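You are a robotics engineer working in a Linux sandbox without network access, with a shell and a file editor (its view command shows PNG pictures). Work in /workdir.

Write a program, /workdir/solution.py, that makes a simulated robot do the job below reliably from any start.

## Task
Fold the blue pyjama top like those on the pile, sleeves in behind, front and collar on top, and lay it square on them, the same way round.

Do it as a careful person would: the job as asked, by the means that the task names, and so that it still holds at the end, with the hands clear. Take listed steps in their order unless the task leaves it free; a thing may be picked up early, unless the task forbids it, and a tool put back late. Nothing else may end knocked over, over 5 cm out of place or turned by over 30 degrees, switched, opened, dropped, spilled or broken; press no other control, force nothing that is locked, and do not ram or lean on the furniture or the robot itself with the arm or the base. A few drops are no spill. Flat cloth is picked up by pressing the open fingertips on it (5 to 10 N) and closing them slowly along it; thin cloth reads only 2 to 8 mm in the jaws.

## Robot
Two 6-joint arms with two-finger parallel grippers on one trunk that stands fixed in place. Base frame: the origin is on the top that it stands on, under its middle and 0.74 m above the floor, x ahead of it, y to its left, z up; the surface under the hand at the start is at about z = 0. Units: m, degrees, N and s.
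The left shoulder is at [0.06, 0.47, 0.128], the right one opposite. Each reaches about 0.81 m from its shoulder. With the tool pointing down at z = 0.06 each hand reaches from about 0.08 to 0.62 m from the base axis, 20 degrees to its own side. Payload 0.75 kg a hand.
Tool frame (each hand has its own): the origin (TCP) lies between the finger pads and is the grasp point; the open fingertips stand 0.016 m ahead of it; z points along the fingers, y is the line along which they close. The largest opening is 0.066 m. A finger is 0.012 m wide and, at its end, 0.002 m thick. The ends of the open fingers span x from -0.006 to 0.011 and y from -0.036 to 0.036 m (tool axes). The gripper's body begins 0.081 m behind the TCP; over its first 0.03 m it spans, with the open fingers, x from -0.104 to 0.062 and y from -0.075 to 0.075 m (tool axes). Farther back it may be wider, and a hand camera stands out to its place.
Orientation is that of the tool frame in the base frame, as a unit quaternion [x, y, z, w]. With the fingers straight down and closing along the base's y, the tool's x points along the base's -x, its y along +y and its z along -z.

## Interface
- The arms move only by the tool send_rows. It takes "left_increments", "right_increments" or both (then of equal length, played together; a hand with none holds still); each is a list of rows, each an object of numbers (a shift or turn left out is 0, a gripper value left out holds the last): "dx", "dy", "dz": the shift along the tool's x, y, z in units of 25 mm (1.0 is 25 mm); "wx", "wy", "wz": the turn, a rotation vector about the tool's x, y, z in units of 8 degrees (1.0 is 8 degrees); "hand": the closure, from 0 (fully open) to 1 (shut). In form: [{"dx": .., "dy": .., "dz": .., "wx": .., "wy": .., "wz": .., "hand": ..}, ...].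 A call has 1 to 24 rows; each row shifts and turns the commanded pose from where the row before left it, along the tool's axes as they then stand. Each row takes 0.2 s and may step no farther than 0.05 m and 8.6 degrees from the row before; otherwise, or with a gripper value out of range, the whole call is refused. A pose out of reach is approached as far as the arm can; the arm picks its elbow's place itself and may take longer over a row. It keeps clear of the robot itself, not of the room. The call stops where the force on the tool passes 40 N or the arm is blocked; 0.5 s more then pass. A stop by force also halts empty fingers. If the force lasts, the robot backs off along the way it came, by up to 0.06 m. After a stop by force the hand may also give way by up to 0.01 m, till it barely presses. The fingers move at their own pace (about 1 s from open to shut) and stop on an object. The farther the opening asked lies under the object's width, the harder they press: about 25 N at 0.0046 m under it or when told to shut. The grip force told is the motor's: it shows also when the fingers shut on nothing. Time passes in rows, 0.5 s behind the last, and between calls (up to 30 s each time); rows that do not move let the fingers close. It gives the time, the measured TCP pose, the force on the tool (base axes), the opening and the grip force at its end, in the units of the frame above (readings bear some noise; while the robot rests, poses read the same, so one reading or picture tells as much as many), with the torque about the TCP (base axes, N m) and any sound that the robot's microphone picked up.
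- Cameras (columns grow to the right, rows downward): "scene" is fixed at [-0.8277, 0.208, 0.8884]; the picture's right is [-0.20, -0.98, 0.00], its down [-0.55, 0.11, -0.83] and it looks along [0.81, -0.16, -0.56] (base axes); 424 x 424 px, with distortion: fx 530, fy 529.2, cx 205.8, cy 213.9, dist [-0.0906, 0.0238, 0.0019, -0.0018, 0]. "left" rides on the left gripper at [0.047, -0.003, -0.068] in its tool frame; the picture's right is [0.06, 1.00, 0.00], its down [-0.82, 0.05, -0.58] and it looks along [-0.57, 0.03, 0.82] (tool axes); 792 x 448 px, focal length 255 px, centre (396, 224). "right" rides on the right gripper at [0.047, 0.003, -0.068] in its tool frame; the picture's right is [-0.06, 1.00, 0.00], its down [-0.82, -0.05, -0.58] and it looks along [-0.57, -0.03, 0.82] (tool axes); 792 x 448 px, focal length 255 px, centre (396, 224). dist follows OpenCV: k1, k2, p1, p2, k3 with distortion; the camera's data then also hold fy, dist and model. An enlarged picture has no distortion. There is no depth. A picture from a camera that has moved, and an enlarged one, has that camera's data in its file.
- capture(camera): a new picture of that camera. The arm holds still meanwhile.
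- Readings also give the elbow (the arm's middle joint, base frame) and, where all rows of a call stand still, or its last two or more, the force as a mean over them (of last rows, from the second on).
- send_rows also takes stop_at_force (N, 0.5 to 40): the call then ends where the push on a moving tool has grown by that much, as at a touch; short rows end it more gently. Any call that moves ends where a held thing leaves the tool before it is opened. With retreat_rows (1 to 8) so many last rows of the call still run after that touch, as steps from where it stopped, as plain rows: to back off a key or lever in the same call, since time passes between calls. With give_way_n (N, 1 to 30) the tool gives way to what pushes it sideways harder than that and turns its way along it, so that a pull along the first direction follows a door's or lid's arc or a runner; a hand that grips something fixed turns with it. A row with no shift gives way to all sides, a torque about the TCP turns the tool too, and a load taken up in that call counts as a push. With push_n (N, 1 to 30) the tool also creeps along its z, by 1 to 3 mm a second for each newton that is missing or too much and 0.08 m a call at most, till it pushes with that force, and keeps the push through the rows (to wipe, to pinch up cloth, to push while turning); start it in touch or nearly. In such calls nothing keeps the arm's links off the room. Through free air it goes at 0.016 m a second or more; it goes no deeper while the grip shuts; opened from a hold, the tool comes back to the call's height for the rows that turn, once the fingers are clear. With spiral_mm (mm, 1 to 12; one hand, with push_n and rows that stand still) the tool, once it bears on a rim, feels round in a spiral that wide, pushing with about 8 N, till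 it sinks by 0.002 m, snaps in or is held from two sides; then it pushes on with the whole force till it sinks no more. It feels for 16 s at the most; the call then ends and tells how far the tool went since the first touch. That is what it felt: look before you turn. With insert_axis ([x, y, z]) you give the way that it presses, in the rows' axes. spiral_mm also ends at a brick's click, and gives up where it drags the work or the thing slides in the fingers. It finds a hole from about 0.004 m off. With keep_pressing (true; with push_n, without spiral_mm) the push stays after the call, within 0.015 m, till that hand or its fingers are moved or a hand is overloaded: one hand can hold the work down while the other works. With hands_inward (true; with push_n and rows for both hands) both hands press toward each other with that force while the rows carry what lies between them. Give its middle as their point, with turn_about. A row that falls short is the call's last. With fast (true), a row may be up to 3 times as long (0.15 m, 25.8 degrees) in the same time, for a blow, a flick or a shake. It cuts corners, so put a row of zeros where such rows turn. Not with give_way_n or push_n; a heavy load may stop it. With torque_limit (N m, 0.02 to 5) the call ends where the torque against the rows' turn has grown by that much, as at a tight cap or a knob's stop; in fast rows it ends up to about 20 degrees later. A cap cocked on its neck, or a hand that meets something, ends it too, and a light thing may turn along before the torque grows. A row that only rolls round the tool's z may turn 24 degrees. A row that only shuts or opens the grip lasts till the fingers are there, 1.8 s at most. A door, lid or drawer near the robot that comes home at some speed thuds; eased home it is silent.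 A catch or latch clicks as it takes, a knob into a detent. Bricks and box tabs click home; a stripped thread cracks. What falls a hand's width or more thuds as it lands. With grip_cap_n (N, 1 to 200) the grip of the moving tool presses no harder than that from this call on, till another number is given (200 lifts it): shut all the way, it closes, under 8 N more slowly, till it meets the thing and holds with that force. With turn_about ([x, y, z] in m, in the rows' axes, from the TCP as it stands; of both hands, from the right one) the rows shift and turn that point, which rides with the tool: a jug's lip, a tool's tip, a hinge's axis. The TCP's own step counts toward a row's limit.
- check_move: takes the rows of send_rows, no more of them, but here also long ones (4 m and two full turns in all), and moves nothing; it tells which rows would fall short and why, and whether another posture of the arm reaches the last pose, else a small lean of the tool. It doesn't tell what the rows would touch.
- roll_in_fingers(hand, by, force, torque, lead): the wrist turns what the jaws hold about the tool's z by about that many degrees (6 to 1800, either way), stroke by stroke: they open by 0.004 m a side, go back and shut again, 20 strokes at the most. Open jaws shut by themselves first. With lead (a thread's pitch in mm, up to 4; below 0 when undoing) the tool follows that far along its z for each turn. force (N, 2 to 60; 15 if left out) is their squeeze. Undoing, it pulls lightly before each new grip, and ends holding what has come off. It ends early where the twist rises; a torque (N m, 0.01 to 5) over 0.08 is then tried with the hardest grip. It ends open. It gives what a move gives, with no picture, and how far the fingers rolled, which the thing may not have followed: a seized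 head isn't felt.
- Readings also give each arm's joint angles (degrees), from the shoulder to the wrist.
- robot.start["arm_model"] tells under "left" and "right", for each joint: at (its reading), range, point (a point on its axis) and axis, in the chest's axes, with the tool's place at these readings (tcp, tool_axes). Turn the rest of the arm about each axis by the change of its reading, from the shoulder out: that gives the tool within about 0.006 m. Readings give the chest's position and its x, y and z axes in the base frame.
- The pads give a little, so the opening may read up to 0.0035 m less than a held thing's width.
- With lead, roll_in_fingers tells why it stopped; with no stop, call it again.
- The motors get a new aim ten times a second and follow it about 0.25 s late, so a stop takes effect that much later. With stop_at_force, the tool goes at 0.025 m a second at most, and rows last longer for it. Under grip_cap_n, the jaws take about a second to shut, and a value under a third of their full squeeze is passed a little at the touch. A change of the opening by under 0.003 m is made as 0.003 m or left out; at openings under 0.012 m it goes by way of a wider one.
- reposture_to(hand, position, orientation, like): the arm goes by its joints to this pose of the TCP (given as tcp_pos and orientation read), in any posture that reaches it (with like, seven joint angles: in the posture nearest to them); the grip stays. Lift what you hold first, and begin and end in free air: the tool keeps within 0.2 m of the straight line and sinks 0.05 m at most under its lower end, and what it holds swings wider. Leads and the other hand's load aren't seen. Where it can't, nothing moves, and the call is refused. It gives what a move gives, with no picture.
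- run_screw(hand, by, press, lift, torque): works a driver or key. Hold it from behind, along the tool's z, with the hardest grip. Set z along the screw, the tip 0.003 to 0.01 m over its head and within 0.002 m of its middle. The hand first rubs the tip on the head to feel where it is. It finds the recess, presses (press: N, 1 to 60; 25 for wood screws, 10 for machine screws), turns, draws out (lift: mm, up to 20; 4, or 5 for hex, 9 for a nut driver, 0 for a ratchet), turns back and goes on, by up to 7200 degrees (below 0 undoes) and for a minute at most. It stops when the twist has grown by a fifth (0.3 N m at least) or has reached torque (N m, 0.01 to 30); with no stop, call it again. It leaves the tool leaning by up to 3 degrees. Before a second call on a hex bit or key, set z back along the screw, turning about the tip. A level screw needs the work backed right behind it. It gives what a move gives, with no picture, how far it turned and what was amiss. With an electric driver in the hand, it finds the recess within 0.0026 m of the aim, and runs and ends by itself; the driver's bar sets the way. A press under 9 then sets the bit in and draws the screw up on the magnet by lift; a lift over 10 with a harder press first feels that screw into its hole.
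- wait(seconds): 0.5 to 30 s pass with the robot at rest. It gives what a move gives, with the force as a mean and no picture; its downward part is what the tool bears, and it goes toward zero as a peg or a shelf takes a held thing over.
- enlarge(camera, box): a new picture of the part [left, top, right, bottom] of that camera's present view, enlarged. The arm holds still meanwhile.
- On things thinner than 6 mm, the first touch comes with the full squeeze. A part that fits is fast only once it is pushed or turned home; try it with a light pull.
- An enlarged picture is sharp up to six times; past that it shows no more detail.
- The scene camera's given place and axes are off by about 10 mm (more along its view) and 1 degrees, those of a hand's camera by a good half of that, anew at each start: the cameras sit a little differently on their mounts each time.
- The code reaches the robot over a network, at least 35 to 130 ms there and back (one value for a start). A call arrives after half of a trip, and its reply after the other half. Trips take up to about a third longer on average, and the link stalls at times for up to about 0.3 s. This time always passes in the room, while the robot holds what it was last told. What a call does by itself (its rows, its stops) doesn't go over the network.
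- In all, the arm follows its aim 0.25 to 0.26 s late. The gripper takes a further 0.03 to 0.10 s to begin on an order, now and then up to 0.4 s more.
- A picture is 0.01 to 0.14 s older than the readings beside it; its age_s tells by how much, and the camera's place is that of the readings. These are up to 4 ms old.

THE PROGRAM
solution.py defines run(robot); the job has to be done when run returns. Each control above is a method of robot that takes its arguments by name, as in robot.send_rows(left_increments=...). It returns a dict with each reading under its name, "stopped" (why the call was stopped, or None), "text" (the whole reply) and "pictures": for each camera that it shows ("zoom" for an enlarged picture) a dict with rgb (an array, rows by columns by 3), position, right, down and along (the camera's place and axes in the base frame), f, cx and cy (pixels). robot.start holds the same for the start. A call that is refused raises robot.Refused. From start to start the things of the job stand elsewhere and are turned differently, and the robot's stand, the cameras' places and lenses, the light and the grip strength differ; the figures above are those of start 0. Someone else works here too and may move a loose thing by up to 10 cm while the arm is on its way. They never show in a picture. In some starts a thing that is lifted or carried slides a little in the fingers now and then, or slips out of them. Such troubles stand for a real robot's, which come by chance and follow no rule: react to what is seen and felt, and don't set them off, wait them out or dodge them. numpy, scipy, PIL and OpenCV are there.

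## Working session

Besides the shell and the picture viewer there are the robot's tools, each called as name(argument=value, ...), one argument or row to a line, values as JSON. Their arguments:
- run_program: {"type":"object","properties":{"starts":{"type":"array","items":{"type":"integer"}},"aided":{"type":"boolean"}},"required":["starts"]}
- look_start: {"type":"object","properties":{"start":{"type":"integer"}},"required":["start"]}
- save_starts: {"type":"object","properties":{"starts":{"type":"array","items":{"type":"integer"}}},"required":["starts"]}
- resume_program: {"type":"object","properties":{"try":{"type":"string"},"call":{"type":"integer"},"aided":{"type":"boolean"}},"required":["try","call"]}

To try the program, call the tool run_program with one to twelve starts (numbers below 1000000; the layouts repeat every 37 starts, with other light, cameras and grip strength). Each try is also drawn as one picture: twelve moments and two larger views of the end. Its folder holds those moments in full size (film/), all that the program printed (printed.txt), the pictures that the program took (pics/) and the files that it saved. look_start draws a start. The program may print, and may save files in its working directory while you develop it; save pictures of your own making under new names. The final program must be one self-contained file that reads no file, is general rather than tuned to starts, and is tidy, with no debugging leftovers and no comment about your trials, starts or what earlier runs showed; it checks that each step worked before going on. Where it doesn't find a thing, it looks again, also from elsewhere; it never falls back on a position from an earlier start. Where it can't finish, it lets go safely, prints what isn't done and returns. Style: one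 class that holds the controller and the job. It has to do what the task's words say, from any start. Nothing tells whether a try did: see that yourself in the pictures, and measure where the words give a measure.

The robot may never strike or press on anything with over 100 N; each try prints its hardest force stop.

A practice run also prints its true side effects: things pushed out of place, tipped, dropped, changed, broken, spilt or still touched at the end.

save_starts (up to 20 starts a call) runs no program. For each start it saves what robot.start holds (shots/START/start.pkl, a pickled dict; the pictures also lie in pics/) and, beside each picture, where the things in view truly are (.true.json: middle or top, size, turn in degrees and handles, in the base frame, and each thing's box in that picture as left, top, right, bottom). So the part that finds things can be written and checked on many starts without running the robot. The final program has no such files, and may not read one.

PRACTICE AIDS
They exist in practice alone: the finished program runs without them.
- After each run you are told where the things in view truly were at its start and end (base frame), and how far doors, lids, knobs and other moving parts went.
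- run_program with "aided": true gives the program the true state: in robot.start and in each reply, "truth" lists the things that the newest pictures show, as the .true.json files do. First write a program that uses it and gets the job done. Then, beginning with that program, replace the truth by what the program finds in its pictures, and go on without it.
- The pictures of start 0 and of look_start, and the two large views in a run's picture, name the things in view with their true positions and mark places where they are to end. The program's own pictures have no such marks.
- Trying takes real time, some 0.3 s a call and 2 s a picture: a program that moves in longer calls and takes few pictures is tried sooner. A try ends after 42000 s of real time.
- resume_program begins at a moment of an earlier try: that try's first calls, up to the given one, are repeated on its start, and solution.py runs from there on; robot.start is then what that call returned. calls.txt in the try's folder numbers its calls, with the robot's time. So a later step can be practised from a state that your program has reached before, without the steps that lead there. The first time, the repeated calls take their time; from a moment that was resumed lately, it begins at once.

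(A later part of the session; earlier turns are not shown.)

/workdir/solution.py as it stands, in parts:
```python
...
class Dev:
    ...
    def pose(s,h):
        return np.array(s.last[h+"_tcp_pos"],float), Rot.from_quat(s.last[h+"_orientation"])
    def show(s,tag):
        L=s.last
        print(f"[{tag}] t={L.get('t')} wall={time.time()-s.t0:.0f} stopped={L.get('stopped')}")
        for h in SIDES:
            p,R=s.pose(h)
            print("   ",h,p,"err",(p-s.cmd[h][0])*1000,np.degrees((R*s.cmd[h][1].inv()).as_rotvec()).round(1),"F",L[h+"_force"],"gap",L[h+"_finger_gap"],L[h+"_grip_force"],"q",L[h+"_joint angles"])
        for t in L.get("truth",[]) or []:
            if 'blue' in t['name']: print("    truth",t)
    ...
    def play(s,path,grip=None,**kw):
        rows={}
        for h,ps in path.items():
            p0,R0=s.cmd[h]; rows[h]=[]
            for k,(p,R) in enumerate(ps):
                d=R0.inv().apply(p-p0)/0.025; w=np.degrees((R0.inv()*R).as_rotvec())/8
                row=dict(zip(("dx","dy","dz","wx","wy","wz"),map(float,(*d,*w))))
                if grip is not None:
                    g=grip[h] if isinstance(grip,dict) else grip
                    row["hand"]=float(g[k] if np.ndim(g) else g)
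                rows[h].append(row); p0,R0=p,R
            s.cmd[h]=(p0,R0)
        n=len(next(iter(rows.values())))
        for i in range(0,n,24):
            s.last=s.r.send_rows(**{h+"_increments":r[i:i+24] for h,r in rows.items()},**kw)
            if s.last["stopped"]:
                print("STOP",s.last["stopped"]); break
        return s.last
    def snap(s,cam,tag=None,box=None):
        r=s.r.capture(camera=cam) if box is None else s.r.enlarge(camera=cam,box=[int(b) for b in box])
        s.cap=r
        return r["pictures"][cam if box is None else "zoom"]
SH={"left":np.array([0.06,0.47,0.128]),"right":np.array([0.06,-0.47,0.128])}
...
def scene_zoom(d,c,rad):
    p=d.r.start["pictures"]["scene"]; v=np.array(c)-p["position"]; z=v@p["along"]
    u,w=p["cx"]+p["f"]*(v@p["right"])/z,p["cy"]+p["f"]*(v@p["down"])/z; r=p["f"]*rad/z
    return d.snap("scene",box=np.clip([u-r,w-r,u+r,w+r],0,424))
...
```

View /workdir/v/m.png

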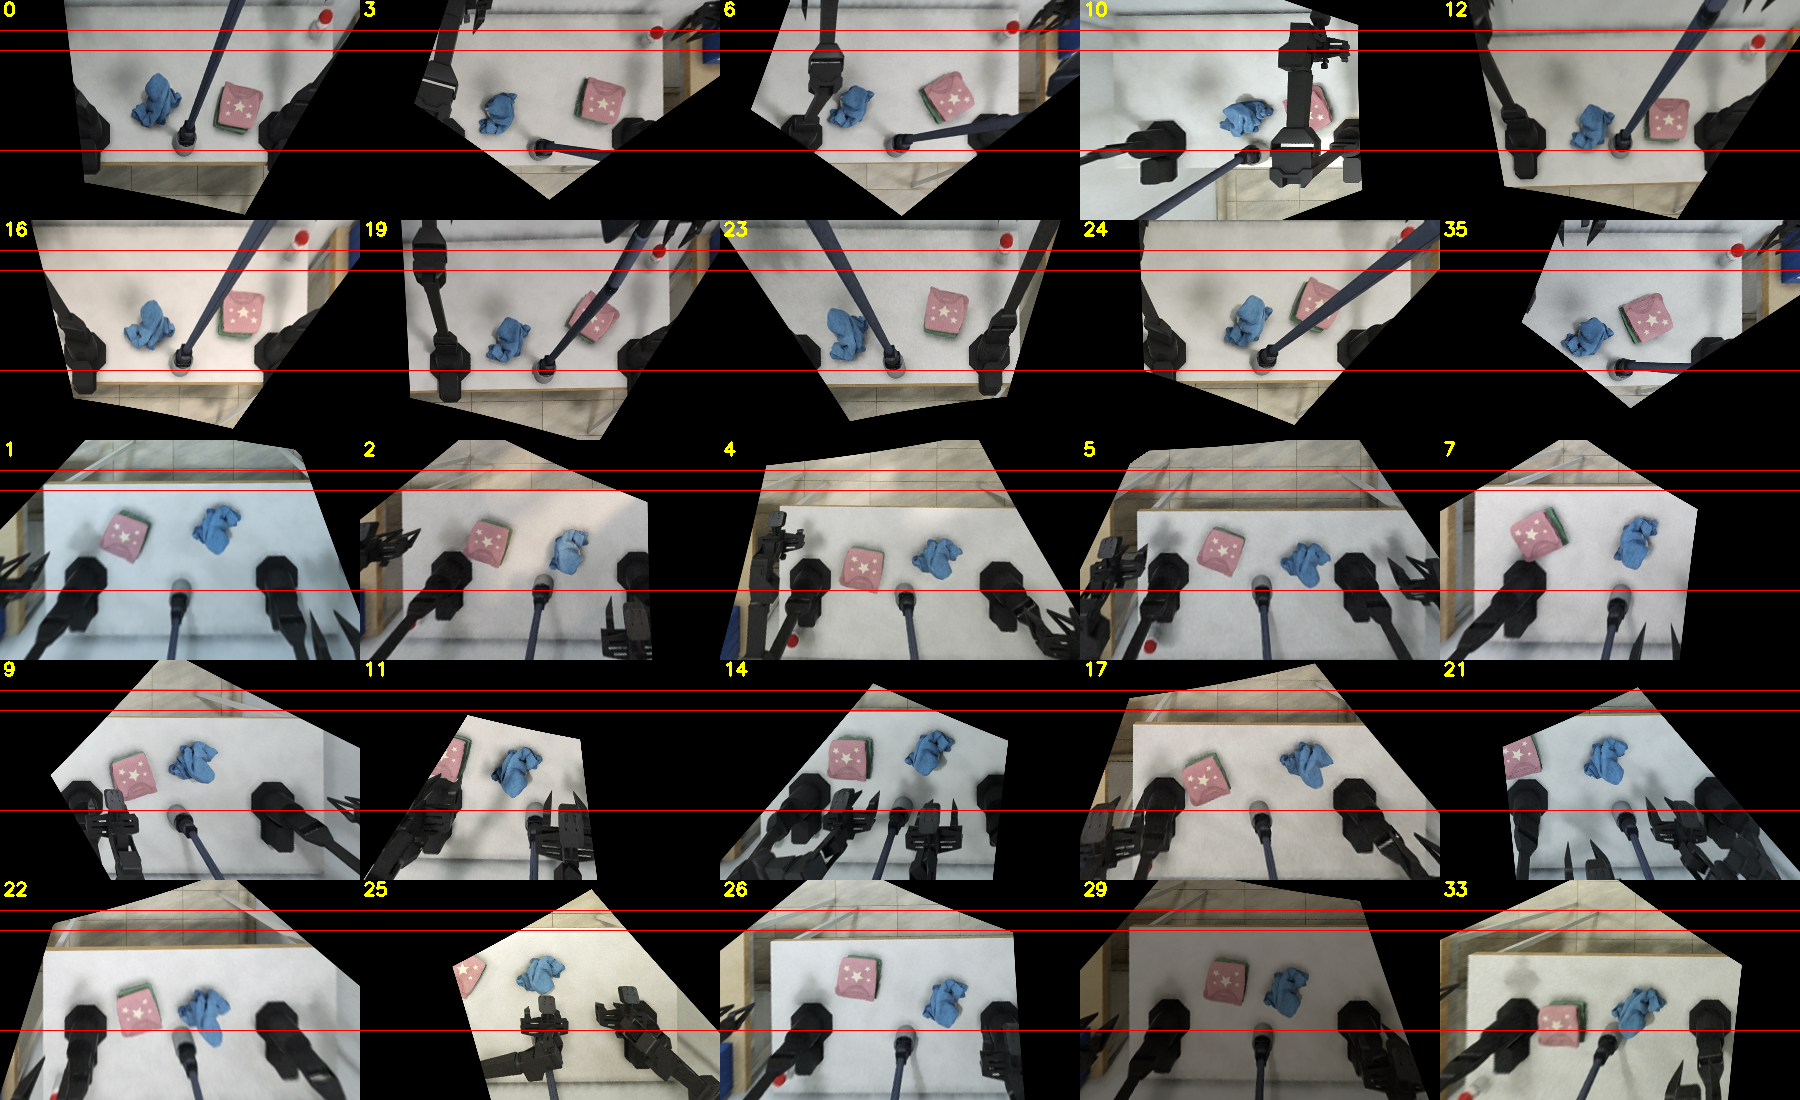

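```bash
cd /workdir && mkdir -p src && cat > src/a_head.py <<'EOF'
"""Fold the blue pyjama top and lay it on the pile."""
import itertools

import cv2
import numpy as np
from scipy import ndimage
from scipy.optimize import least_squares
from scipy.spatial.transform import Rotation

SIDES = ("left", "right")
SIGN = {"left": 1, "right": -1}
UP = np.array([0.0, 0.0, 1.0])

# The arm: shoulder, links, joint limits, and the fingers in the tool frame.
SHOULDER = {hand: np.array([0.06, 0.47 * SIGN[hand], 0.128]) for hand in SIDES}
UPPER_ARM, FOREARM, HAND = np.array([0.06, 0.0, 0.3]), 0.3, 0.2
JOINT_MIN = np.array([-170.0, -100.0, 14.0, -170.0, -100.0, -168.0])
JOINT_MAX = np.array([170.0, 67.0, 173.0, 170.0, 121.0, 168.0])
FLANGE_TO_TOOL = np.array([[0.0, 0.0, 1.0], [0.0, 1.0, 0.0], [-1.0, 0.0, 0.0]])
FINGER_TIPS = np.array([[0.011, -0.033, 0.016], [0.011, 0.033, 0.016]])
TIP = 0.016

# The print on a folded top: x across it, y toward the collar, z above the table.
STARS = np.array([[-0.0110, -0.0234, 0.0503], [0.0377, -0.0577, 0.0518], [-0.0586, -0.0612, 0.0500],
                  [-0.0638, -0.0037, 0.0432], [0.0413, -0.0017, 0.0429]])

# Spread of the joints' zero errors (degrees) and of the camera's seat (mm, degrees).
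ERROR_SPREAD = np.array([1.5, 1.0, 1.2, 2.5, 2.5, 2.5, 4.0, 4.0, 4.0, 0.6, 0.6, 0.6])


class GiveUp(Exception):
    """A step cannot be done."""


def unit(v):
    v = np.asarray(v, float)
    return v / np.linalg.norm(v)


def heading(v):
    return np.degrees(np.arctan2(v[1], v[0]))


def direction(angle):
    return np.array([np.cos(np.radians(angle)), np.sin(np.radians(angle))])


def wrap(angle):
    return (angle + 180.0) % 360.0 - 180.0


def at(xy, z):
    return np.array([xy[0], xy[1], z], float)


def rot(axis, angle):
    """Rotation by so many degrees about axis 0, 1 or 2."""
    c, s = np.cos(np.radians(angle)), np.sin(np.radians(angle))
    i, j = (axis + 1) % 3, (axis + 2) % 3
    m = np.eye(3)
    m[i, i], m[i, j], m[j, i], m[j, j] = c, -s, s, c
    return m


def tool(yaw, lean=0.0, roll=0.0):
    """Fingers down, leaning toward the heading yaw and closing across it, then rolled."""
    return rot(2, yaw) @ rot(1, 180.0 - lean) @ rot(2, -roll)


def forward(hand, q):
    """TCP position and tool axes for six joint angles."""
    s = -SIGN[hand]
    upper = rot(2, s * q[0]) @ rot(1, q[1])
    fore = upper @ rot(1, q[2] - 90.0)
    flange = fore @ rot(0, s * q[3]) @ rot(1, q[4]) @ rot(0, s * q[5])
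    p = SHOULDER[hand] + upper @ UPPER_ARM + FOREARM * fore[:, 0] + HAND * flange[:, 0]
    return p, flange @ FLANGE_TO_TOOL


def inverse(hand, p, axes):
    """Elbow-up joint angles for a TCP pose, or None beyond the arm's length."""
    s, upper = -SIGN[hand], np.linalg.norm(UPPER_ARM)
    wrist = p - HAND * axes[:, 2] - SHOULDER[hand]
    out, span = np.hypot(wrist[0], wrist[1]), np.linalg.norm(wrist)
    if not 0.06 < span < upper + FOREARM:
        return None
    rise = np.arctan2(wrist[2], out) + np.arccos((upper ** 2 + span ** 2 - FOREARM ** 2) / (2 * upper * span))
    shoulder = 90.0 - np.degrees(rise + np.arctan2(UPPER_ARM[0], UPPER_ARM[2]))
    dip = -heading([out - upper * np.cos(rise), wrist[2] - upper * np.sin(rise)])
    m = (rot(2, heading(wrist)) @ rot(1, dip)).T @ axes @ FLANGE_TO_TOOL.T
    return np.array([s * heading(wrist), shoulder, dip - shoulder + 90.0, s * heading([-m[2, 0], m[1, 0]]),
                     np.degrees(np.arccos(np.clip(m[0, 0], -1, 1))), s * heading([m[0, 2], m[0, 1]])])


def segment_distance(point, a, b):
    t = np.clip((point - a) @ (b - a) / max((b - a) @ (b - a), 1e-12), 0, 1)
    return np.linalg.norm(point - a - t * (b - a))


def project(view, points):
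    """Pixels and depths of points of the base frame."""
    v = (np.asarray(points) - view["origin"]) @ view["axes"]
    return view["centre"] + view["f"] * v[..., :2] / np.maximum(v[..., 2:], 1e-3), v[..., 2]


def on_plane(view, pixels, z=0.0):
    """Where the rays of pixels meet the level z."""
    xy = (np.asarray(pixels, float) - view["centre"]) / view["f"]
    rays = np.concatenate([xy, np.ones_like(xy[..., :1])], -1) @ view["axes"].T
    return view["origin"] + rays * (z - view["origin"][2]) / np.minimum(rays[..., 2:], -1e-3)


def fit_rigid(model, seen):
    """Turn (degrees) and shift that lay model points on seen points, in the plane."""
    a, b = model - model.mean(0), seen - seen.mean(0)
    angle = heading([(a * b).sum(), (a[:, 0] * b[:, 1] - a[:, 1] * b[:, 0]).sum()])
    return angle, seen.mean(0) - rot(2, angle)[:2, :2] @ model.mean(0)


def largest_blob(mask):
    labels, count = ndimage.label(mask, np.ones((3, 3)))
    return labels == 1 + np.argmax(np.bincount(labels.ravel())[1:]) if count else mask


def disc(radius):
    return cv2.getStructuringElement(cv2.MORPH_ELLIPSE, (2 * radius + 1, 2 * radius + 1))


def opened(mask, radius):
    return cv2.morphologyEx(mask.astype(np.uint8), cv2.MORPH_OPEN, disc(radius)) > 0


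def closed(mask, radius):
    return cv2.morphologyEx(mask.astype(np.uint8), cv2.MORPH_CLOSE, disc(radius)) > 0


def grown(mask, radius):
    return cv2.dilate(mask.astype(np.uint8), disc(radius)) > 0


def colours(view):
    """The picture's channels, smoothed and scaled so that the table is white."""
    rgb = cv2.GaussianBlur(view["rgb"].astype(np.float32), (0, 0), 0.9) / view["white"]
    return rgb[..., 0], rgb[..., 1], rgb[..., 2]


def pink_mask(view):
    r, g, b = colours(view)
    return opened((r + 0.02 > 1.17 * (g + 0.02)) & (b > 0.97 * g) & (r < 2.3 * g) & (r > 0.12), 1)


def blue_mask(view):
    r, g, b = colours(view)
    return (g + 0.03 > 1.17 * (r + 0.03)) & (b + 0.03 > 1.33 * (r + 0.03)) & (b < 2.0 * g)


def print_blobs(view, cloth):
    """Middles and areas of the light patches that the cloth's mask encloses."""
    red = colours(view)[0] + colours(view)[1]
    labels, count = ndimage.label(ndimage.binary_fill_holes(cloth) & ~cloth)
    blobs = []
    for index in range(1, count + 1):
        hole = labels == index
        if hole.sum() < 6:
            continue
        near = grown(hole, 2)
        ground, light = np.median(red[grown(hole, 4) & ~near]), np.percentile(red[hole], 90)
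        if light > 1.15 * ground and np.percentile(red[near], 3) > 0.6 * ground:
            weight = np.clip(((red - ground) / (light - ground) - 0.2) / 0.6, 0, 1) * near
            blobs.append((*ndimage.center_of_mass(weight)[::-1], weight.sum()))
    return np.array(sorted(blobs, key=lambda blob: -blob[2])[:8]).reshape(-1, 3)


def match_stars(view, cloth, z):
    """Which stars of the print show at which pixels, or None."""
    blobs = print_blobs(view, cloth)
    if len(blobs) < 4:
        return None
    seen, model, best = on_plane(view, blobs[:, :2], z)[:, :2], STARS[:, :2], None
    for big, other, star in itertools.product(range(2), range(len(seen)), range(1, 5)):
        if other == big:
            continue
        got = complex(*(seen[other] - seen[big])) / complex(*(model[star] - model[0]))
        if not 0.7 < abs(got) < 1.4:
            continue
        laid = (model - model[0]) @ np.array([[got.real, got.imag], [-got.imag, got.real]]) + seen[big]
        gaps = np.linalg.norm(laid[:, None] - seen[None], axis=2)
        cost = np.minimum(gaps.min(1), 0.018).sum() + 0.02 * big
        stars = np.flatnonzero(gaps.min(1) < 0.018)
        if len(stars) >= 4 and (best is None or cost < best[0]):
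            best = (cost, stars, blobs[gaps.argmin(1)[stars], :2])
    return best and best[1:]


def finger_tips(view):
    """Pixels of the open fingers' upper corners, or None if they do not stand out."""
    grey = sum(colours(view)) / 3
    dark = opened(grey < 0.6, 1)
    tips = []
    for side in (1, -1):
        columns = slice(250, 380) if side > 0 else slice(412, 542)
        part = dark[120:260, columns]
        labels, _ = ndimage.label(part)
        rows, cols = np.nonzero(labels == labels[-25, 15 if side > 0 else -16])
        if not len(rows) or not part[rows[0], cols[0]] or rows.min() == 0 or part[:, -1 if side > 0 else 0].any():
            return None
        corner = np.argmax(side * cols - rows)
        tips.append([cols[corner] + columns.start, rows[corner] + 120])
    return np.array(tips, float)
EOF
cat > src/b_ctrl.py <<'EOF'


class Folder:
    """The arms' controller and the folding job."""

    def __init__(self, robot):
        self.robot = robot
        self.state = robot.start
        self.errors = {hand: np.zeros(12) for hand in SIDES}
        self.command = {hand: self.read_pose(hand) for hand in SIDES}
        self.seat = {}
        for hand in SIDES:
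            p, axes = self.command[hand]
            picture = robot.start["pictures"][hand]
            self.seat[hand] = (axes.T @ (picture["position"] - p), axes.T @ self.camera_axes(picture))
        self.white = {hand: None for hand in SIDES}
        self.tips = {hand: [] for hand in SIDES}
        self.pile = None

    # ------------------------------------------------------------------ motion

    def read_pose(self, hand):
        return (np.array(self.state[hand + "_tcp_pos"], float),
                Rotation.from_quat(self.state[hand + "_orientation"]).as_matrix())

    def true_joints(self, hand, pose):
        q = inverse(hand, *pose)
        if q is None:
            q = np.array(self.state[hand + "_joint angles"])[[0, 1, 3, 4, 5, 6]]
        return q + self.errors[hand][:6]

    def pose(self, hand):
        """Where the hand truly is."""
        return forward(hand, self.true_joints(hand, self.read_pose(hand)))

    def aim(self, hand):
        """Where the hand is told to be, in true terms."""
        return forward(hand, self.true_joints(hand, self.command[hand]))

    def gap(self, hand):
        return self.state[hand + "_finger_gap"]

    def solve(self, hand, p, axes):
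        """Joint angles for a pose within the limits and clear of the post, or None."""
        q = inverse(hand, p, axes)
        if q is None:
            return None
        read = q - self.errors[hand][:6]
        if (read < JOINT_MIN).any() or (read > JOINT_MAX).any() or q[4] < 8 or abs(q[3]) > 110:
            return None
        if segment_distance(np.zeros(2), (p - 0.08 * axes[:, 2])[:2], (p - HAND * axes[:, 2])[:2]) < 0.115:
            return None
        return q

    def facing(self, hand, p, lean=0.0, roll=0.0):
        """A pose in the arm's own plane that leans outward as little beyond lean as reach allows."""
        p = np.asarray(p, float)
        for tilt in np.arange(lean, 95.0, 1.0):
            axes = tool(heading(p - SHOULDER[hand]), tilt, roll)
            q = inverse(hand, p, axes)
            if q is not None and q[2] > 30 + min(max(tilt - 45, 0), 30) * -0.3 and q[4] < 116:
                return p, axes
        raise GiveUp(f"the {hand} hand cannot reach {p.round(2)}")

    def play(self, paths, grip=None, **options):
        """Send each hand through its true poses, one a row. Tells whether it got there."""
        count = max(len(path) for path in paths.values())
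        rows = {hand: [] for hand in paths}
        for hand, path in paths.items():
            for index in range(count):
                q = inverse(hand, *path[min(index, len(path) - 1)])
                if q is None:
                    raise GiveUp(f"the {hand} hand's way leaves its reach")
                rows[hand].append(forward(hand, q - self.errors[hand][:6]))
        for first in range(0, count, 24):
            increments = {}
            for hand in paths:
                closure = grip.get(hand) if isinstance(grip, dict) else grip
                closure = None if closure is None else np.broadcast_to(closure, count)
                increments[hand + "_increments"] = [
                    self.row(hand, rows[hand][index], None if closure is None else closure[index])
                    for index in range(first, min(first + 24, count))]
            self.state = self.robot.send_rows(**increments, **options)
            if not self.follow(paths):
                return False
        return True

    def row(self, hand, pose, closure):
        p, axes = self.command[hand]
        shift = axes.T @ (pose[0] - p) / 0.025
        turn = Rotation.from_matrix(axes.T @ pose[1]).as_rotvec(degrees=True) / 8
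        self.command[hand] = pose
        row = dict(zip(("dx", "dy", "dz", "wx", "wy", "wz"), map(float, (*shift, *turn))))
        return row if closure is None else dict(row, hand=float(closure))

    def follow(self, hands):
        """Take over the measured pose as the command where the robot has done so."""
        astray = any(np.linalg.norm(self.read_pose(hand)[0] - self.command[hand][0]) > 0.03 for hand in hands)
        if self.state["stopped"] or astray or "measured one" in self.state["text"]:
            for hand in hands:
                self.command[hand] = self.read_pose(hand)
            return False
        return True

    @staticmethod
    def sample(curves, step, turn):
        """Cut curves (functions from 0..1 to a pose) into rows that are played together."""
        fine = np.linspace(0, 1, 25)
        effort = np.zeros(len(fine) - 1)
        for curve in curves.values():
            poses = [curve(t) for t in fine]
            for index, (a, b) in enumerate(zip(poses, poses[1:])):
                angle = np.degrees(Rotation.from_matrix(a[1].T @ b[1]).magnitude())
                effort[index] = max(effort[index], np.linalg.norm(b[0] - a[0]) / step, angle / turn)
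        total = np.concatenate([[0], np.cumsum(effort + 1e-9)])
        times = np.interp(np.linspace(0, total[-1], int(np.ceil(total[-1])) + 1)[1:], total, fine)
        return {hand: [curve(t) for t in times] for hand, curve in curves.items()}

    def route(self, goals, step=0.04, turn=7.0):
        """Rows through successive goals ({hand: pose}), straight from each to the next."""
        now = {hand: self.aim(hand) for hand in SIDES if any(hand in goal for goal in goals)}
        paths = {hand: [] for hand in now}
        for goal in goals:
            curves = {hand: self.straight(hand, now[hand], goal.get(hand, now[hand])) for hand in now}
            for hand, path in self.sample(curves, step, turn).items():
                paths[hand] += path
                now[hand] = path[-1]
        return paths

    @staticmethod
    def straight(hand, start, end):
        """The TCP goes along a line while the wrist turns the way its joints do."""
        qa, qb = inverse(hand, *start), inverse(hand, *end)
        if qa is None or qb is None:
            raise GiveUp(f"the {hand} hand cannot reach {end[0].round(2)}")
        spin = Rotation.from_matrix(start[1].T @ end[1]).as_rotvec()
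        if np.linalg.norm(spin) < np.radians(60):
            return lambda t: (start[0] + t * (end[0] - start[0]), start[1] @ Rotation.from_rotvec(t * spin).as_matrix())
        return lambda t: (start[0] + t * (end[0] - start[0]), forward(hand, qa + t * (qb - qa))[1])

    def move(self, *goals, step=0.04, turn=7.0, grip=None, **options):
        return self.play(self.route(goals, step, turn), grip, **options)

    def travel(self, goal, grip=None):
        """Go quickly through free air, by the joints."""
        for _ in range(3):
            curves = {}
            for hand, pose in goal.items():
                qa, qb = inverse(hand, *self.aim(hand)), inverse(hand, *pose)
                if qb is None:
                    raise GiveUp(f"the {hand} hand cannot reach {pose[0].round(2)}")
                curves[hand] = lambda t, hand=hand, qa=qa, qb=qb: forward(hand, qa + t * (qb - qa))
            paths = self.sample(curves, 0.08, 17.0)
            if self.play({hand: path + path[-1:] for hand, path in paths.items()}, grip, fast=True):
                return True
        return False

    def home(self, hand):
        return self.facing(hand, [0.30, 0.36 * SIGN[hand], 0.32], 0)

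    # ----------------------------------------------------------------- cameras

    @staticmethod
    def camera_axes(picture):
        return Rotation.from_matrix(np.c_[picture["right"], picture["down"], picture["along"]]).as_matrix()

    def camera(self, hand, q, errors):
        """True place and axes of a hand's camera for joint readings q."""
        p, axes = forward(hand, q + errors[:6])
        place, turn = self.seat[hand]
        return p + axes @ (place + errors[6:9] / 1000), axes @ turn @ Rotation.from_rotvec(errors[9:], True).as_matrix()

    def look(self, hand, box=None):
        """A picture of a hand's camera, whole or a box enlarged, with the camera's true pose."""
        if box is None:
            picture = self.robot.capture(camera=hand)["pictures"][hand]
        else:
            picture = self.robot.enlarge(camera=hand, box=box)["pictures"]["zoom"]
        axes = self.camera_axes(picture) @ self.seat[hand][1].T
        q = self.true_joints(hand, (picture["position"] - axes @ self.seat[hand][0], axes)) - self.errors[hand][:6]
        view = dict(hand=hand, q=q, rgb=picture["rgb"], f=picture["f"],
                    centre=np.array([picture["cx"], picture["cy"]]) - 0.5)
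        view["origin"], view["axes"] = self.camera(hand, q, self.errors[hand])
        view["white"] = self.table_colour(view)
        return view

    def table_colour(self, view):
        """The bare table's colour in a picture; its last known colour if too little of it shows."""
        rows, cols = np.mgrid[2:view["rgb"].shape[0]:4, 2:view["rgb"].shape[1]:4]
        spots = on_plane(view, np.stack([cols, rows], -1))
        rgb = view["rgb"][rows, cols].astype(np.float32) + 1
        known = self.white[view["hand"]]
        tint = rgb / (1.0 if known is None else known / known.max())
        grey = tint.max(-1) < (1.35 if known is None else 1.15) * tint.min(-1)
        grey &= (np.abs(spots[..., 0] - 0.2) < 0.22) & (np.abs(spots[..., 1]) < 0.6)
        grey &= rgb.mean(-1) > 0.5 * np.percentile(rgb.mean(-1), 90)
        if grey.sum() > 500:
            self.white[view["hand"]] = np.median(rgb[grey], axis=0)
        elif known is None:
            return np.percentile(rgb, 85, axis=(0, 1)).astype(np.float32)
        return self.white[view["hand"]]

    @staticmethod
    def box_around(pixels, margin):
        """The smallest box of the picture's shape that holds the pixels."""
        low, high = np.min(pixels, 0) - margin, np.max(pixels, 0) + margin
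        size = np.array([792, 448]) * np.clip(((high - low) / [792, 448]).max(), 0.2, 1.0)
        corner = np.clip((low + high - size) / 2, 0, [792, 448] - size)
        return [int(round(v)) for v in (*corner, *(corner + size))]

    # ------------------------------------------------------------- calibration

    def sight_pile(self, hand):
        """Picture the pile. Gives its rough place and, if they show, its stars' pixels."""
        view = self.look(hand)
        tips = finger_tips(view)
        if tips is not None:
            self.tips[hand].append(tips)
        pink = largest_blob(closed(pink_mask(view), 2))
        if pink.sum() < 250:
            return None, None
        pixels = np.argwhere(pink)[:, ::-1]
        place = on_plane(view, pixels, 0.045).mean(0)
        view = self.look(hand, self.box_around(pixels, 8))
        match = match_stars(view, largest_blob(pink_mask(view)), 0.048)
        if match is None:
            return place, None
        return place, dict(view, rgb=None, stars=match[0], pixels=match[1])

    def find_pile(self):
        """Search the table with both cameras for the pile."""
        for x, y, yaw in ((0.30, 0.34, -10), (0.20, 0.25, -20), (0.40, 0.45, 0), (0.32, 0.15, -60)):
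            self.travel({hand: (np.array([x, y * SIGN[hand], 0.33]), tool(yaw * SIGN[hand], -2)) for hand in SIDES}, 0)
            places = [self.sight_pile(hand)[0] for hand in SIDES]
            places = [place for place in places if place is not None]
            if places:
                return max(places, key=lambda place: abs(place[1]))
        raise GiveUp("no pile in sight")

    def pile_points(self, pile):
        return STARS @ rot(2, pile[2]).T + [pile[0], pile[1], 0.0]

    def star_pixels(self, hand, q, errors, points):
        origin, axes = self.camera(hand, q, errors)
        v = (points - origin) @ axes
        return v[:, :2] / v[:, 2:], v[:, 2]

    def telling_poses(self, hand, place, count):
        """Poses that show the pile and together tell most about the arm's errors."""
        random = np.random.default_rng(0)
        points = self.pile_points([place[0], place[1], 0.0])
        rim = place + 0.1 * np.array([[1, 0, 0], [-1, 0, 0], [0, 1, 0], [0, -1, 0]])
        offers = []
        for _ in range(12000):
            p = random.uniform([0.2, -0.08, 0.16], [0.42, 0.55, 0.36]) * [1, SIGN[hand], 1]
            axes = tool(heading(p - SHOULDER[hand]) + random.uniform(-50, 50), random.uniform(-35, 45),
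                        random.uniform(-120, 120))
            u, v = self.free_pixels(hand, p, axes, rim)
            if not ((np.abs(u) < 1.2) & (v > -0.82) & ((v < -0.25) | (np.abs(u) < 0.4 + 0.3 * v)) & (v < 0.6)).all():
                continue
            q = self.solve(hand, p, axes)
            if q is None or q[2] < 30 or q[4] < 20 or abs(q[3]) > 60 or abs(q[5]) > 130 or q[4] > 115:
                continue
            if (p - HAND * axes[:, 2])[0] < 0.17:
                continue
            base = self.star_pixels(hand, q, np.zeros(12), points)[0]
            slope = [self.star_pixels(hand, q, 0.01 * e * ERROR_SPREAD, points)[0] - base for e in np.eye(12)]
            slope += [self.star_pixels(hand, q, np.zeros(12), points + 0.001 * e)[0] - base for e in np.eye(3)[:2]]
            slope = np.array(slope).reshape(14, -1) / 0.01 / 0.003
            offers.append((q, slope @ slope.T))
            if len(offers) >= 120:
                break
        chosen, knowledge = [], np.eye(14)
        while offers and len(chosen) < count:
            q, gain = offers.pop(int(np.argmax([np.linalg.slogdet(knowledge + gain)[1] for _, gain in offers])))
            chosen.append(q)
            knowledge = knowledge + gain
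        ordered = [inverse(hand, *self.aim(hand))]
        while chosen:
            ordered.append(chosen.pop(int(np.argmin([np.abs(q - ordered[-1]).max() for q in chosen]))))
        return [forward(hand, q) for q in ordered[1:]]

    def free_pixels(self, hand, p, axes, points):
        place, turn = self.seat[hand]
        v = (points - p - axes @ place) @ axes @ turn
        return (v[:, :2] / np.maximum(v[:, 2:], 1e-3)).T

    def fit_errors(self, sights):
        """Fit both arms' errors and the pile's pose to the sights. Gives each sight's miss in degrees."""
        first = sights[0]
        yaw, shift = fit_rigid(STARS[first["stars"], :2], on_plane(first, first["pixels"], 0.048)[:, :2])

        def misses(x):
            points = self.pile_points(x[24:])
            return [self.star_pixels(s["hand"], s["q"], x[12 * SIDES.index(s["hand"]):][:12], points[s["stars"]])[0]
                    - (s["pixels"] - s["centre"]) / s["f"] for s in sights]

        def residuals(x):
            parts = [miss.ravel() / 0.003 for miss in misses(x)] + [x[:24] / np.tile(ERROR_SPREAD, 2)]
            for hand, errors in zip(SIDES, x[:24].reshape(2, 12)):
                if self.tips[hand]:
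                    place, turn = self.seat[hand]
                    v = (FINGER_TIPS - place - errors[6:9] / 1000) @ turn
                    v = v @ Rotation.from_rotvec(errors[9:], True).as_matrix()
                    seen = (np.median(self.tips[hand], axis=0) - [395.5, 223.5]) / 255.3
                    parts.append((v[:, :2] / v[:, 2:] - seen).ravel() / 0.006)
            return np.concatenate(parts)

        x = np.r_[np.zeros(24), shift, yaw]
        for loss in ("linear", "soft_l1"):
            x = least_squares(residuals, x, loss=loss, f_scale=2.0, x_scale="jac", max_nfev=30).x
        self.errors = dict(zip(SIDES, x[:24].reshape(2, 12)))
        self.pile = x[24:]
        return np.array([np.degrees(np.abs(miss).mean()) for miss in misses(x)])

    def calibrate(self):
        """Learn where hands and cameras truly are from many looks at the print on the pile."""
        place = self.find_pile()
        sights = []
        for hand in sorted(SIDES, key=lambda hand: -SIGN[hand] * place[1]):
            other = SIDES[1 - SIDES.index(hand)]
            self.travel({other: self.facing(other, [0.33, 0.52 * SIGN[other], 0.36], 20), hand: self.home(hand)})
            for pose in self.telling_poses(hand, place, self.views):
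                self.travel({hand: pose})
                self.state = self.robot.wait(seconds=0.5)
                sight = self.sight_pile(hand)[1]
                if sight:
                    sights.append(sight)
            misses = self.fit_errors(sights)
            place = at(self.pile, 0.045)
            self.travel({hand: self.home(hand)})
        self.sights = sights
        return misses
EOF
cat > src/dev.py <<'EOF'


import time, pickle, traceback
np.set_printoptions(precision=3, suppress=True, linewidth=220)
_print = print
LOG = None
def print(*a, **k):
    global LOG
    if __name__ == "sol":
        return _print(*a, **k)
    LOG = LOG or open("log.txt", "w")
    _print(*a, **k, file=LOG); LOG.flush()
KNOWN = ("t:", "left_", "right_", "chest", "left joints", "right joints")
class Spy:
    def __init__(s, robot):
        s.r = robot; s.start = robot.start; s.Refused = robot.Refused; s.n = 0; s.truth = robot.start.get("truth"); s.t0 = time.time(); s.t = 0
    def __getattr__(s, name):
        def call(**kw):
            out = getattr(s.r, name)(**kw); s.n += 1
            s.t = out.get("t", s.t)
            if out.get("truth") and any("blue" in t["name"] for t in out["truth"]): s.truth = out["truth"]
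            extra = [l for l in out["text"].split("\n") if not l.startswith(KNOWN) and l != "taken"]
            if extra and name != "check_move": print(f"   #{s.n} {name} {[k for k in kw if 'incr' not in k]}:", " | ".join(extra)[:400])
            return out
        return call
class DevFolder(Folder):
    views = 9
    def __init__(s, robot):
        super().__init__(Spy(robot))
    def blue(s):
        return next((t for t in s.robot.truth or [] if "blue" in t["name"]), None)
    def show(s, tag):
        print(f"[{tag}] #{s.robot.n} t={s.robot.t} wall={time.time()-s.robot.t0:.0f}", *[f"| {h[0]} {s.pose(h)[0]} e{((s.pose(h)[0]-s.aim(h)[0])*1000).round()} Fz{s.state[h+'_force'][2]} g{s.gap(h)*1000:.1f}" for h in SIDES])
    def tell(s):
        b = s.blue()
        if b: print("      truth", b["own_corners"], b["neck"], b["lies_open"], b["top_z"])
    def scene(s, tag, c=(0.3, 0, 0.1), rad=0.45):
        p = s.robot.start["pictures"]["scene"] if "scene" in s.robot.start["pictures"] else s.scene0
        v = np.array(c) - p["position"]; z = v @ p["along"]
        u, w = p["cx"] + p["f"] * (v @ p["right"]) / z, p["cy"] + p["f"] * (v @ p["down"]) / z; r = min(p["f"] * rad / z, 212)
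        u, w = np.clip([u, w], r, 424 - r)
        im = s.robot.enlarge(camera="scene", box=[int(b) for b in (u - r, w - r, u + r, w + r)])["pictures"]["zoom"]["rgb"]
        s.save(tag, im); s.show(tag); s.tell()
    def save(s, tag, im):
        cv2.imwrite(f"s{s.robot.n:03d}_{tag}.jpg", np.ascontiguousarray(im[..., ::-1]))
def run(robot):
    f = DevFolder(robot)
    try:
        experiment(f)
    except Exception:
        print(traceback.format_exc()); _print(traceback.format_exc()[-300:])
EOF
cat > src/e4.py <<'EOF'
def experiment(f):
    f.views = 14
    m = f.calibrate(); f.show("cal")
    print(m, f.errors, f.pile, {h: (len(t), np.median(t, axis=0).ravel(), np.std(t, axis=0).ravel()) for h, t in f.tips.items()}, sep="\n")
    touches = []
    pickle.dump(dict(sights=f.sights, tips=f.tips, seat=f.seat, truth=f.robot.start["truth"]), open("cal.pkl", "wb"))
    T = {t["name"]: np.array(t["centre"][:2]) for t in f.robot.start["truth"]}
    for h in SIDES:
        n = 0
        for xy, lean in (((0.34, 0.0), 20), ((0.33, 0.42), 0), ((0.34, 0.15), 0), ((0.32, 0.3), 30), ((0.34, 0.08), 0), ((0.3, 0.56), 0), ((0.2, 0.1), 0),((0.2, 0.25), 0)):
            xy = np.array(xy) * [1, SIGN[h]]
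            if min(np.linalg.norm(xy - c) for c in T.values()) < 0.19 or n >= 2: continue
            n += 1
            p, R = f.facing(h, at(xy, 0.035), lean)
            f.travel({h: (p + [0, 0, 0.2], R)}); f.move({h: (p, R)}); f.show("above")
            f.state = f.robot.send_rows(**{h + "_increments": [{}] * 8}, push_n=7); f.show(f"push {h} {lean}")
            touches.append((h, np.array(f.state[h + "_joint angles"])[[0, 1, 3, 4, 5, 6]]))
            f.state = f.robot.send_rows(**{h + "_increments": [{}] * 1}); f.show("after")
            f.move({h: (p + [0, 0, 0.2], R)}); f.show("up")
            f.command[h] = f.read_pose(h)
        f.travel({h: f.home(h)})
    pickle.dump(dict(sights=f.sights, tips=f.tips, seat=f.seat, truth=f.robot.start["truth"], touches=touches), open("cal.pkl", "wb"))
EOF
cat > build.sh <<'EOF'
#!/bin/bash
# build.sh EXPERIMENT : development build
cd /workdir; cat src/[a-c]_*.py src/dev.py src/$1.py > solution.py; cp solution.py tools/sol.py; python3 -m py_compile solution.py && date
EOF
chmod +x build.sh; ./build.sh e4
cat > tools/t_tips.py <<'EOF'
import sys; sys.path.insert(0,'tools')
from sol import *
class R:
    Refused=Exception
    def __init__(s,st): s.start=st
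    def capture(s,camera): return s.start
T={h:[] for h in SIDES}
for s in range(37):
    f=Folder(R(pickle.load(open(f'shots/{s}/start.pkl','rb'))))
    for h in SIDES:
        v=f.look(h); t=finger_tips(v)
        if t is not None: T[h].append(t)
for h in SIDES:
    place,turn=f.seat[h]; v=(FINGER_TIPS-place)@turn
    print(h,len(T[h]),np.mean(T[h],0).ravel(),np.std(T[h],0).ravel(),(v[:,:2]/v[:,2:]*255.3+[395.5,223.5]).ravel())
t=time.time(); print(len(f.telling_poses('left',np.array([.16,-.26,.045]),9)),len(f.telling_poses('right',np.array([.32,.52,.045]),9)),len(f.telling_poses('left',np.array([.06,.24,.045]),9)),len(f.telling_poses('left',np.array([.32,.52,.045]),9)),time.time()-t)
EOF
python3 tools/t_tips.py
```

```text
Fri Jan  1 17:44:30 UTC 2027
left 32 [303.375 171.    490.656 181.906] [12.018 12.24  12.025 11.114] [299.689 161.311 487.65  172.01 ]
right 25 [305.56 182.12 487.76 172.88] [11.744  9.779  9.219  8.076] [300.067 176.129 486.833 165.422]
9 9 9 9 1.5487637519836426
```

```bash
cd /workdir && sed -i 's/FINGER_TIPS = .*/FINGER_TIPS = np.array([[0.0075, -0.033, 0.016], [0.0075, 0.033, 0.016]])/' src/a_head.py && ./build.sh e4
```

```text
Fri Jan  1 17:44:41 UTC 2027
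```

run_program(
  starts=[0,13,29,33,35,28,12,21],
  aided=true,
)

```text
start 0: the program ran to its end; ended at 122 s after 142 calls; force stops 0; side effects: none; picture: runs/007_start0/film.png
truly, at the start (base frame, m): blue pyjama top middle [0.176, 0.142, 0.028], its own corners (two of the hem, then the upper outer ends) [[0.2, 0.235, 0.004], [0.214, 0.025, 0.002], [0.168, 0.127, 0.001], [0.153, 0.139, 0.001]], the middle of its top edge [0.245, 0.11, 0.002], 16% lying open; dial middle [0.548, -0.64, 0.048], turned to 0.0 degrees (shut 0.0, open 355.0); kitchen timer middle [0.548, -0.64, 0.017], turned -105.0 degrees; folded pink pyjama top middle [0.159, -0.26, 0.039], turned -100.0 degrees; folded green pyjama top middle [0.171, -0.25, 0.013], turned -103.0 degrees
truly, at the end (base frame, m): blue pyjama top middle [0.176, 0.142, 0.028], its own corners (two of the hem, then the upper outer ends) [[0.2, 0.235, 0.004], [0.214, 0.025, 0.002], [0.168, 0.127, 0.001], [0.153, 0.139, 0.001]], the middle of its top edge [0.245, 0.11, 0.002], 16% lying open; folded pink pyjama top middle [0.159, -0.26, 0.039], turned -100.0 degrees; folded green pyjama top middle [0.171, -0.25, 0.013], turned -103.0 degrees
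truly, parts that move: dial turns from 0 (shut) to 355 (open) degrees: 0 at the start, 0 to 0 on the way, 0 at the end

start 13: the program ran to its end; ended at 122 s after 142 calls; force stops 0; side effects: none; picture: runs/007_start13/film.png
truly, at the start (base frame, m): blue pyjama top middle [0.308, 0.023, 0.028], its own corners (two of the hem, then the upper outer ends) [[0.283, -0.07, 0.004], [0.271, 0.14, 0.002], [0.317, 0.038, 0.001], [0.331, 0.025, 0.001]], the middle of its top edge [0.239, 0.056, 0.002], 16% lying open; folded pink pyjama top middle [0.319, 0.517, 0.039], turned 111.0 degrees; folded green pyjama top middle [0.329, 0.498, 0.013], turned 108.0 degrees
truly, at the end (base frame, m): blue pyjama top middle [0.308, 0.023, 0.028], its own corners (two of the hem, then the upper outer ends) [[0.283, -0.07, 0.004], [0.271, 0.14, 0.002], [0.317, 0.038, 0.001], [0.331, 0.025, 0.001]], the middle of its top edge [0.239, 0.056, 0.002], 16% lying open; folded pink pyjama top middle [0.319, 0.517, 0.039], turned 111.0 degrees; folded green pyjama top middle [0.329, 0.498, 0.013], turned 108.0 degrees

start 29: the program ran to its end; ended at 117 s after 143 calls; force stops 0; side effects: none; picture: runs/007_start29/film.png
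truly, at the start (base frame, m): blue pyjama top middle [0.238, -0.116, 0.028], its own corners (two of the hem, then the upper outer ends) [[0.236, -0.212, 0.004], [0.174, -0.012, 0.002], [0.243, -0.1, 0.001], [0.26, -0.108, 0.001]], the middle of its top edge [0.164, -0.101, 0.002], 16% lying open; folded pink pyjama top middle [0.276, 0.182, 0.039], turned 84.0 degrees; folded green pyjama top middle [0.266, 0.17, 0.013], turned 82.0 degrees
truly, at the end (base frame, m): blue pyjama top middle [0.238, -0.116, 0.028], its own corners (two of the hem, then the upper outer ends) [[0.236, -0.212, 0.004], [0.174, -0.012, 0.002], [0.243, -0.1, 0.001], [0.26, -0.108, 0.001]], the middle of its top edge [0.164, -0.101, 0.002], 16% lying open; folded pink pyjama top middle [0.276, 0.182, 0.039], turned 84.0 degrees; folded green pyjama top middle [0.266, 0.17, 0.013], turned 82.0 degrees
truly, parts that move: dial turns from 0 (shut) to 355 (open) degrees: 0 at the start, 0 to 0 on the way, 0 at the end

start 33: the program ran to its end; ended at 129 s after 146 calls; force stops 0; side effects: none; picture: runs/007_start33/film.png
truly, at the start (base frame, m): blue pyjama top middle [0.142, -0.128, 0.028], its own corners (two of the hem, then the upper outer ends) [[0.104, -0.216, 0.004], [0.122, -0.007, 0.002], [0.152, -0.114, 0.001], [0.165, -0.129, 0.001]], the middle of its top edge [0.079, -0.086, 0.002], 15% lying open; folded pink pyjama top middle [0.064, 0.244, 0.039], turned 92.0 degrees
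truly, at the end (base frame, m): blue pyjama top middle [0.142, -0.128, 0.028], its own corners (two of the hem, then the upper outer ends) [[0.104, -0.216, 0.004], [0.122, -0.007, 0.002], [0.152, -0.114, 0.001], [0.165, -0.129, 0.001]], the middle of its top edge [0.079, -0.086, 0.002], 15% lying open; folded pink pyjama top middle [0.064, 0.244, 0.039], turned 92.0 degrees; folded green pyjama top middle [0.064, 0.229, 0.013], turned 90.0 degrees

start 35: the program ran to its end; ended at 124 s after 143 calls; force stops 0; side effects: none; picture: runs/007_start35/film.png
truly, at the start (base frame, m): blue pyjama top middle [0.154, 0.159, 0.028], its own corners (two of the hem, then the upper outer ends) [[0.186, 0.249, 0.004], [0.182, 0.04, 0.002], [0.144, 0.145, 0.001], [0.131, 0.158, 0.001]], the middle of its top edge [0.22, 0.121, 0.002], 16% lying open; dial middle [0.548, -0.54, 0.048], turned to 0.0 degrees (shut 0.0, open 355.0); kitchen timer middle [0.548, -0.54, 0.017], turned -105.0 degrees; folded pink pyjama top middle [0.249, -0.135, 0.039], turned -64.0 degrees; folded green pyjama top middle [0.241, -0.116, 0.013], turned -67.0 degrees
truly, at the end (base frame, m): blue pyjama top middle [0.154, 0.159, 0.028], its own corners (two of the hem, then the upper outer ends) [[0.186, 0.249, 0.004], [0.182, 0.04, 0.002], [0.144, 0.145, 0.001], [0.131, 0.158, 0.001]], the middle of its top edge [0.22, 0.121, 0.002], 16% lying open; folded pink pyjama top middle [0.249, -0.135, 0.039], turned -64.0 degrees; folded green pyjama top middle [0.241, -0.116, 0.013], turned -67.0 degrees; dial middle [0.548, -0.54, 0.048], turned to 0.0 degrees (shut 0.0, open 355.0); kitchen timer middle [0.548, -0.54, 0.017], turned -105.0 degrees
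truly, parts that move: dial turns from 0 (shut) to 355 (open) degrees: 0 at the start, 0 to 0 on the way, 0 at the end

start 28: the program ran to its end; ended at 128 s after 142 calls; force stops 0; side effects: none; picture: runs/007_start28/film.png
truly, at the start (base frame, m): blue pyjama top middle [0.297, -0.107, 0.028], its own corners (two of the hem, then the upper outer ends) [[0.297, -0.203, 0.004], [0.232, -0.004, 0.002], [0.302, -0.091, 0.001], [0.319, -0.099, 0.001]], the middle of its top edge [0.222, -0.093, 0.002], 16% lying open; folded pink pyjama top middle [0.25, 0.288, 0.039], turned 125.0 degrees; folded green pyjama top middle [0.255, 0.269, 0.013], turned 122.0 degrees
truly, at the end (base frame, m): blue pyjama top middle [0.297, -0.107, 0.028], its own corners (two of the hem, then the upper outer ends) [[0.297, -0.203, 0.004], [0.232, -0.004, 0.002], [0.302, -0.091, 0.001], [0.319, -0.099, 0.001]], the middle of its top edge [0.222, -0.093, 0.002], 16% lying open; folded pink pyjama top middle [0.25, 0.288, 0.039], turned 125.0 degrees; folded green pyjama top middle [0.255, 0.269, 0.013], turned 122.0 degrees

start 12: the program ran to its end; ended at 136 s after 143 calls; force stops 0; side effects: none; picture: runs/007_start12/film.png
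truly, at the start (base frame, m): blue pyjama top middle [0.086, 0.14, 0.028], its own corners (two of the hem, then the upper outer ends) [[0.085, 0.236, 0.004], [0.152, 0.037, 0.002], [0.081, 0.124, 0.001], [0.064, 0.132, 0.001]], the middle of its top edge [0.161, 0.127, 0.002], 15% lying open; dial middle [0.448, -0.64, 0.048], turned to 0.0 degrees (shut 0.0, open 355.0); kitchen timer middle [0.448, -0.64, 0.017], turned -105.0 degrees; folded pink pyjama top middle [0.119, -0.229, 0.039], turned -92.0 degrees; folded green pyjama top middle [0.125, -0.216, 0.013], turned -94.0 degrees
truly, at the end (base frame, m): blue pyjama top middle [0.086, 0.14, 0.028], its own corners (two of the hem, then the upper outer ends) [[0.085, 0.236, 0.004], [0.152, 0.037, 0.002], [0.081, 0.124, 0.001], [0.064, 0.132, 0.001]], the middle of its top edge [0.161, 0.127, 0.002], 15% lying open; folded pink pyjama top middle [0.119, -0.229, 0.039], turned -92.0 degrees; folded green pyjama top middle [0.125, -0.216, 0.013], turned -94.0 degrees; dial middle [0.448, -0.64, 0.048], turned to 0.0 degrees (shut 0.0, open 355.0); kitchen timer middle [0.448, -0.64, 0.017], turned -105.0 degrees
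truly, parts that move: dial turns from 0 (shut) to 355 (open) degrees: 0 at the start, 0 to 0 on the way, 0 at the end

start 21: the program ran to its end; ended at 113 s after 137 calls; force stops 0; side effects: none; picture: runs/007_start21/film.png
truly, at the start (base frame, m): blue pyjama top middle [0.277, 0.083, 0.028], its own corners (two of the hem, then the upper outer ends) [[0.279, -0.013, 0.004], [0.209, 0.185, 0.002], [0.281, 0.099, 0.001], [0.299, 0.091, 0.001]], the middle of its top edge [0.202, 0.095, 0.002], 16% lying open; folded pink pyjama top middle [0.299, 0.515, 0.039], turned 107.0 degrees; folded green pyjama top middle [0.308, 0.496, 0.013], turned 105.0 degrees
truly, at the end (base frame, m): blue pyjama top middle [0.277, 0.083, 0.028], its own corners (two of the hem, then the upper outer ends) [[0.279, -0.013, 0.004], [0.209, 0.185, 0.002], [0.281, 0.099, 0.001], [0.299, 0.091, 0.001]], the middle of its top edge [0.202, 0.095, 0.002], 16% lying open; folded pink pyjama top middle [0.299, 0.515, 0.039], turned 107.0 degrees; folded green pyjama top middle [0.308, 0.496, 0.013], turned 105.0 degrees
```

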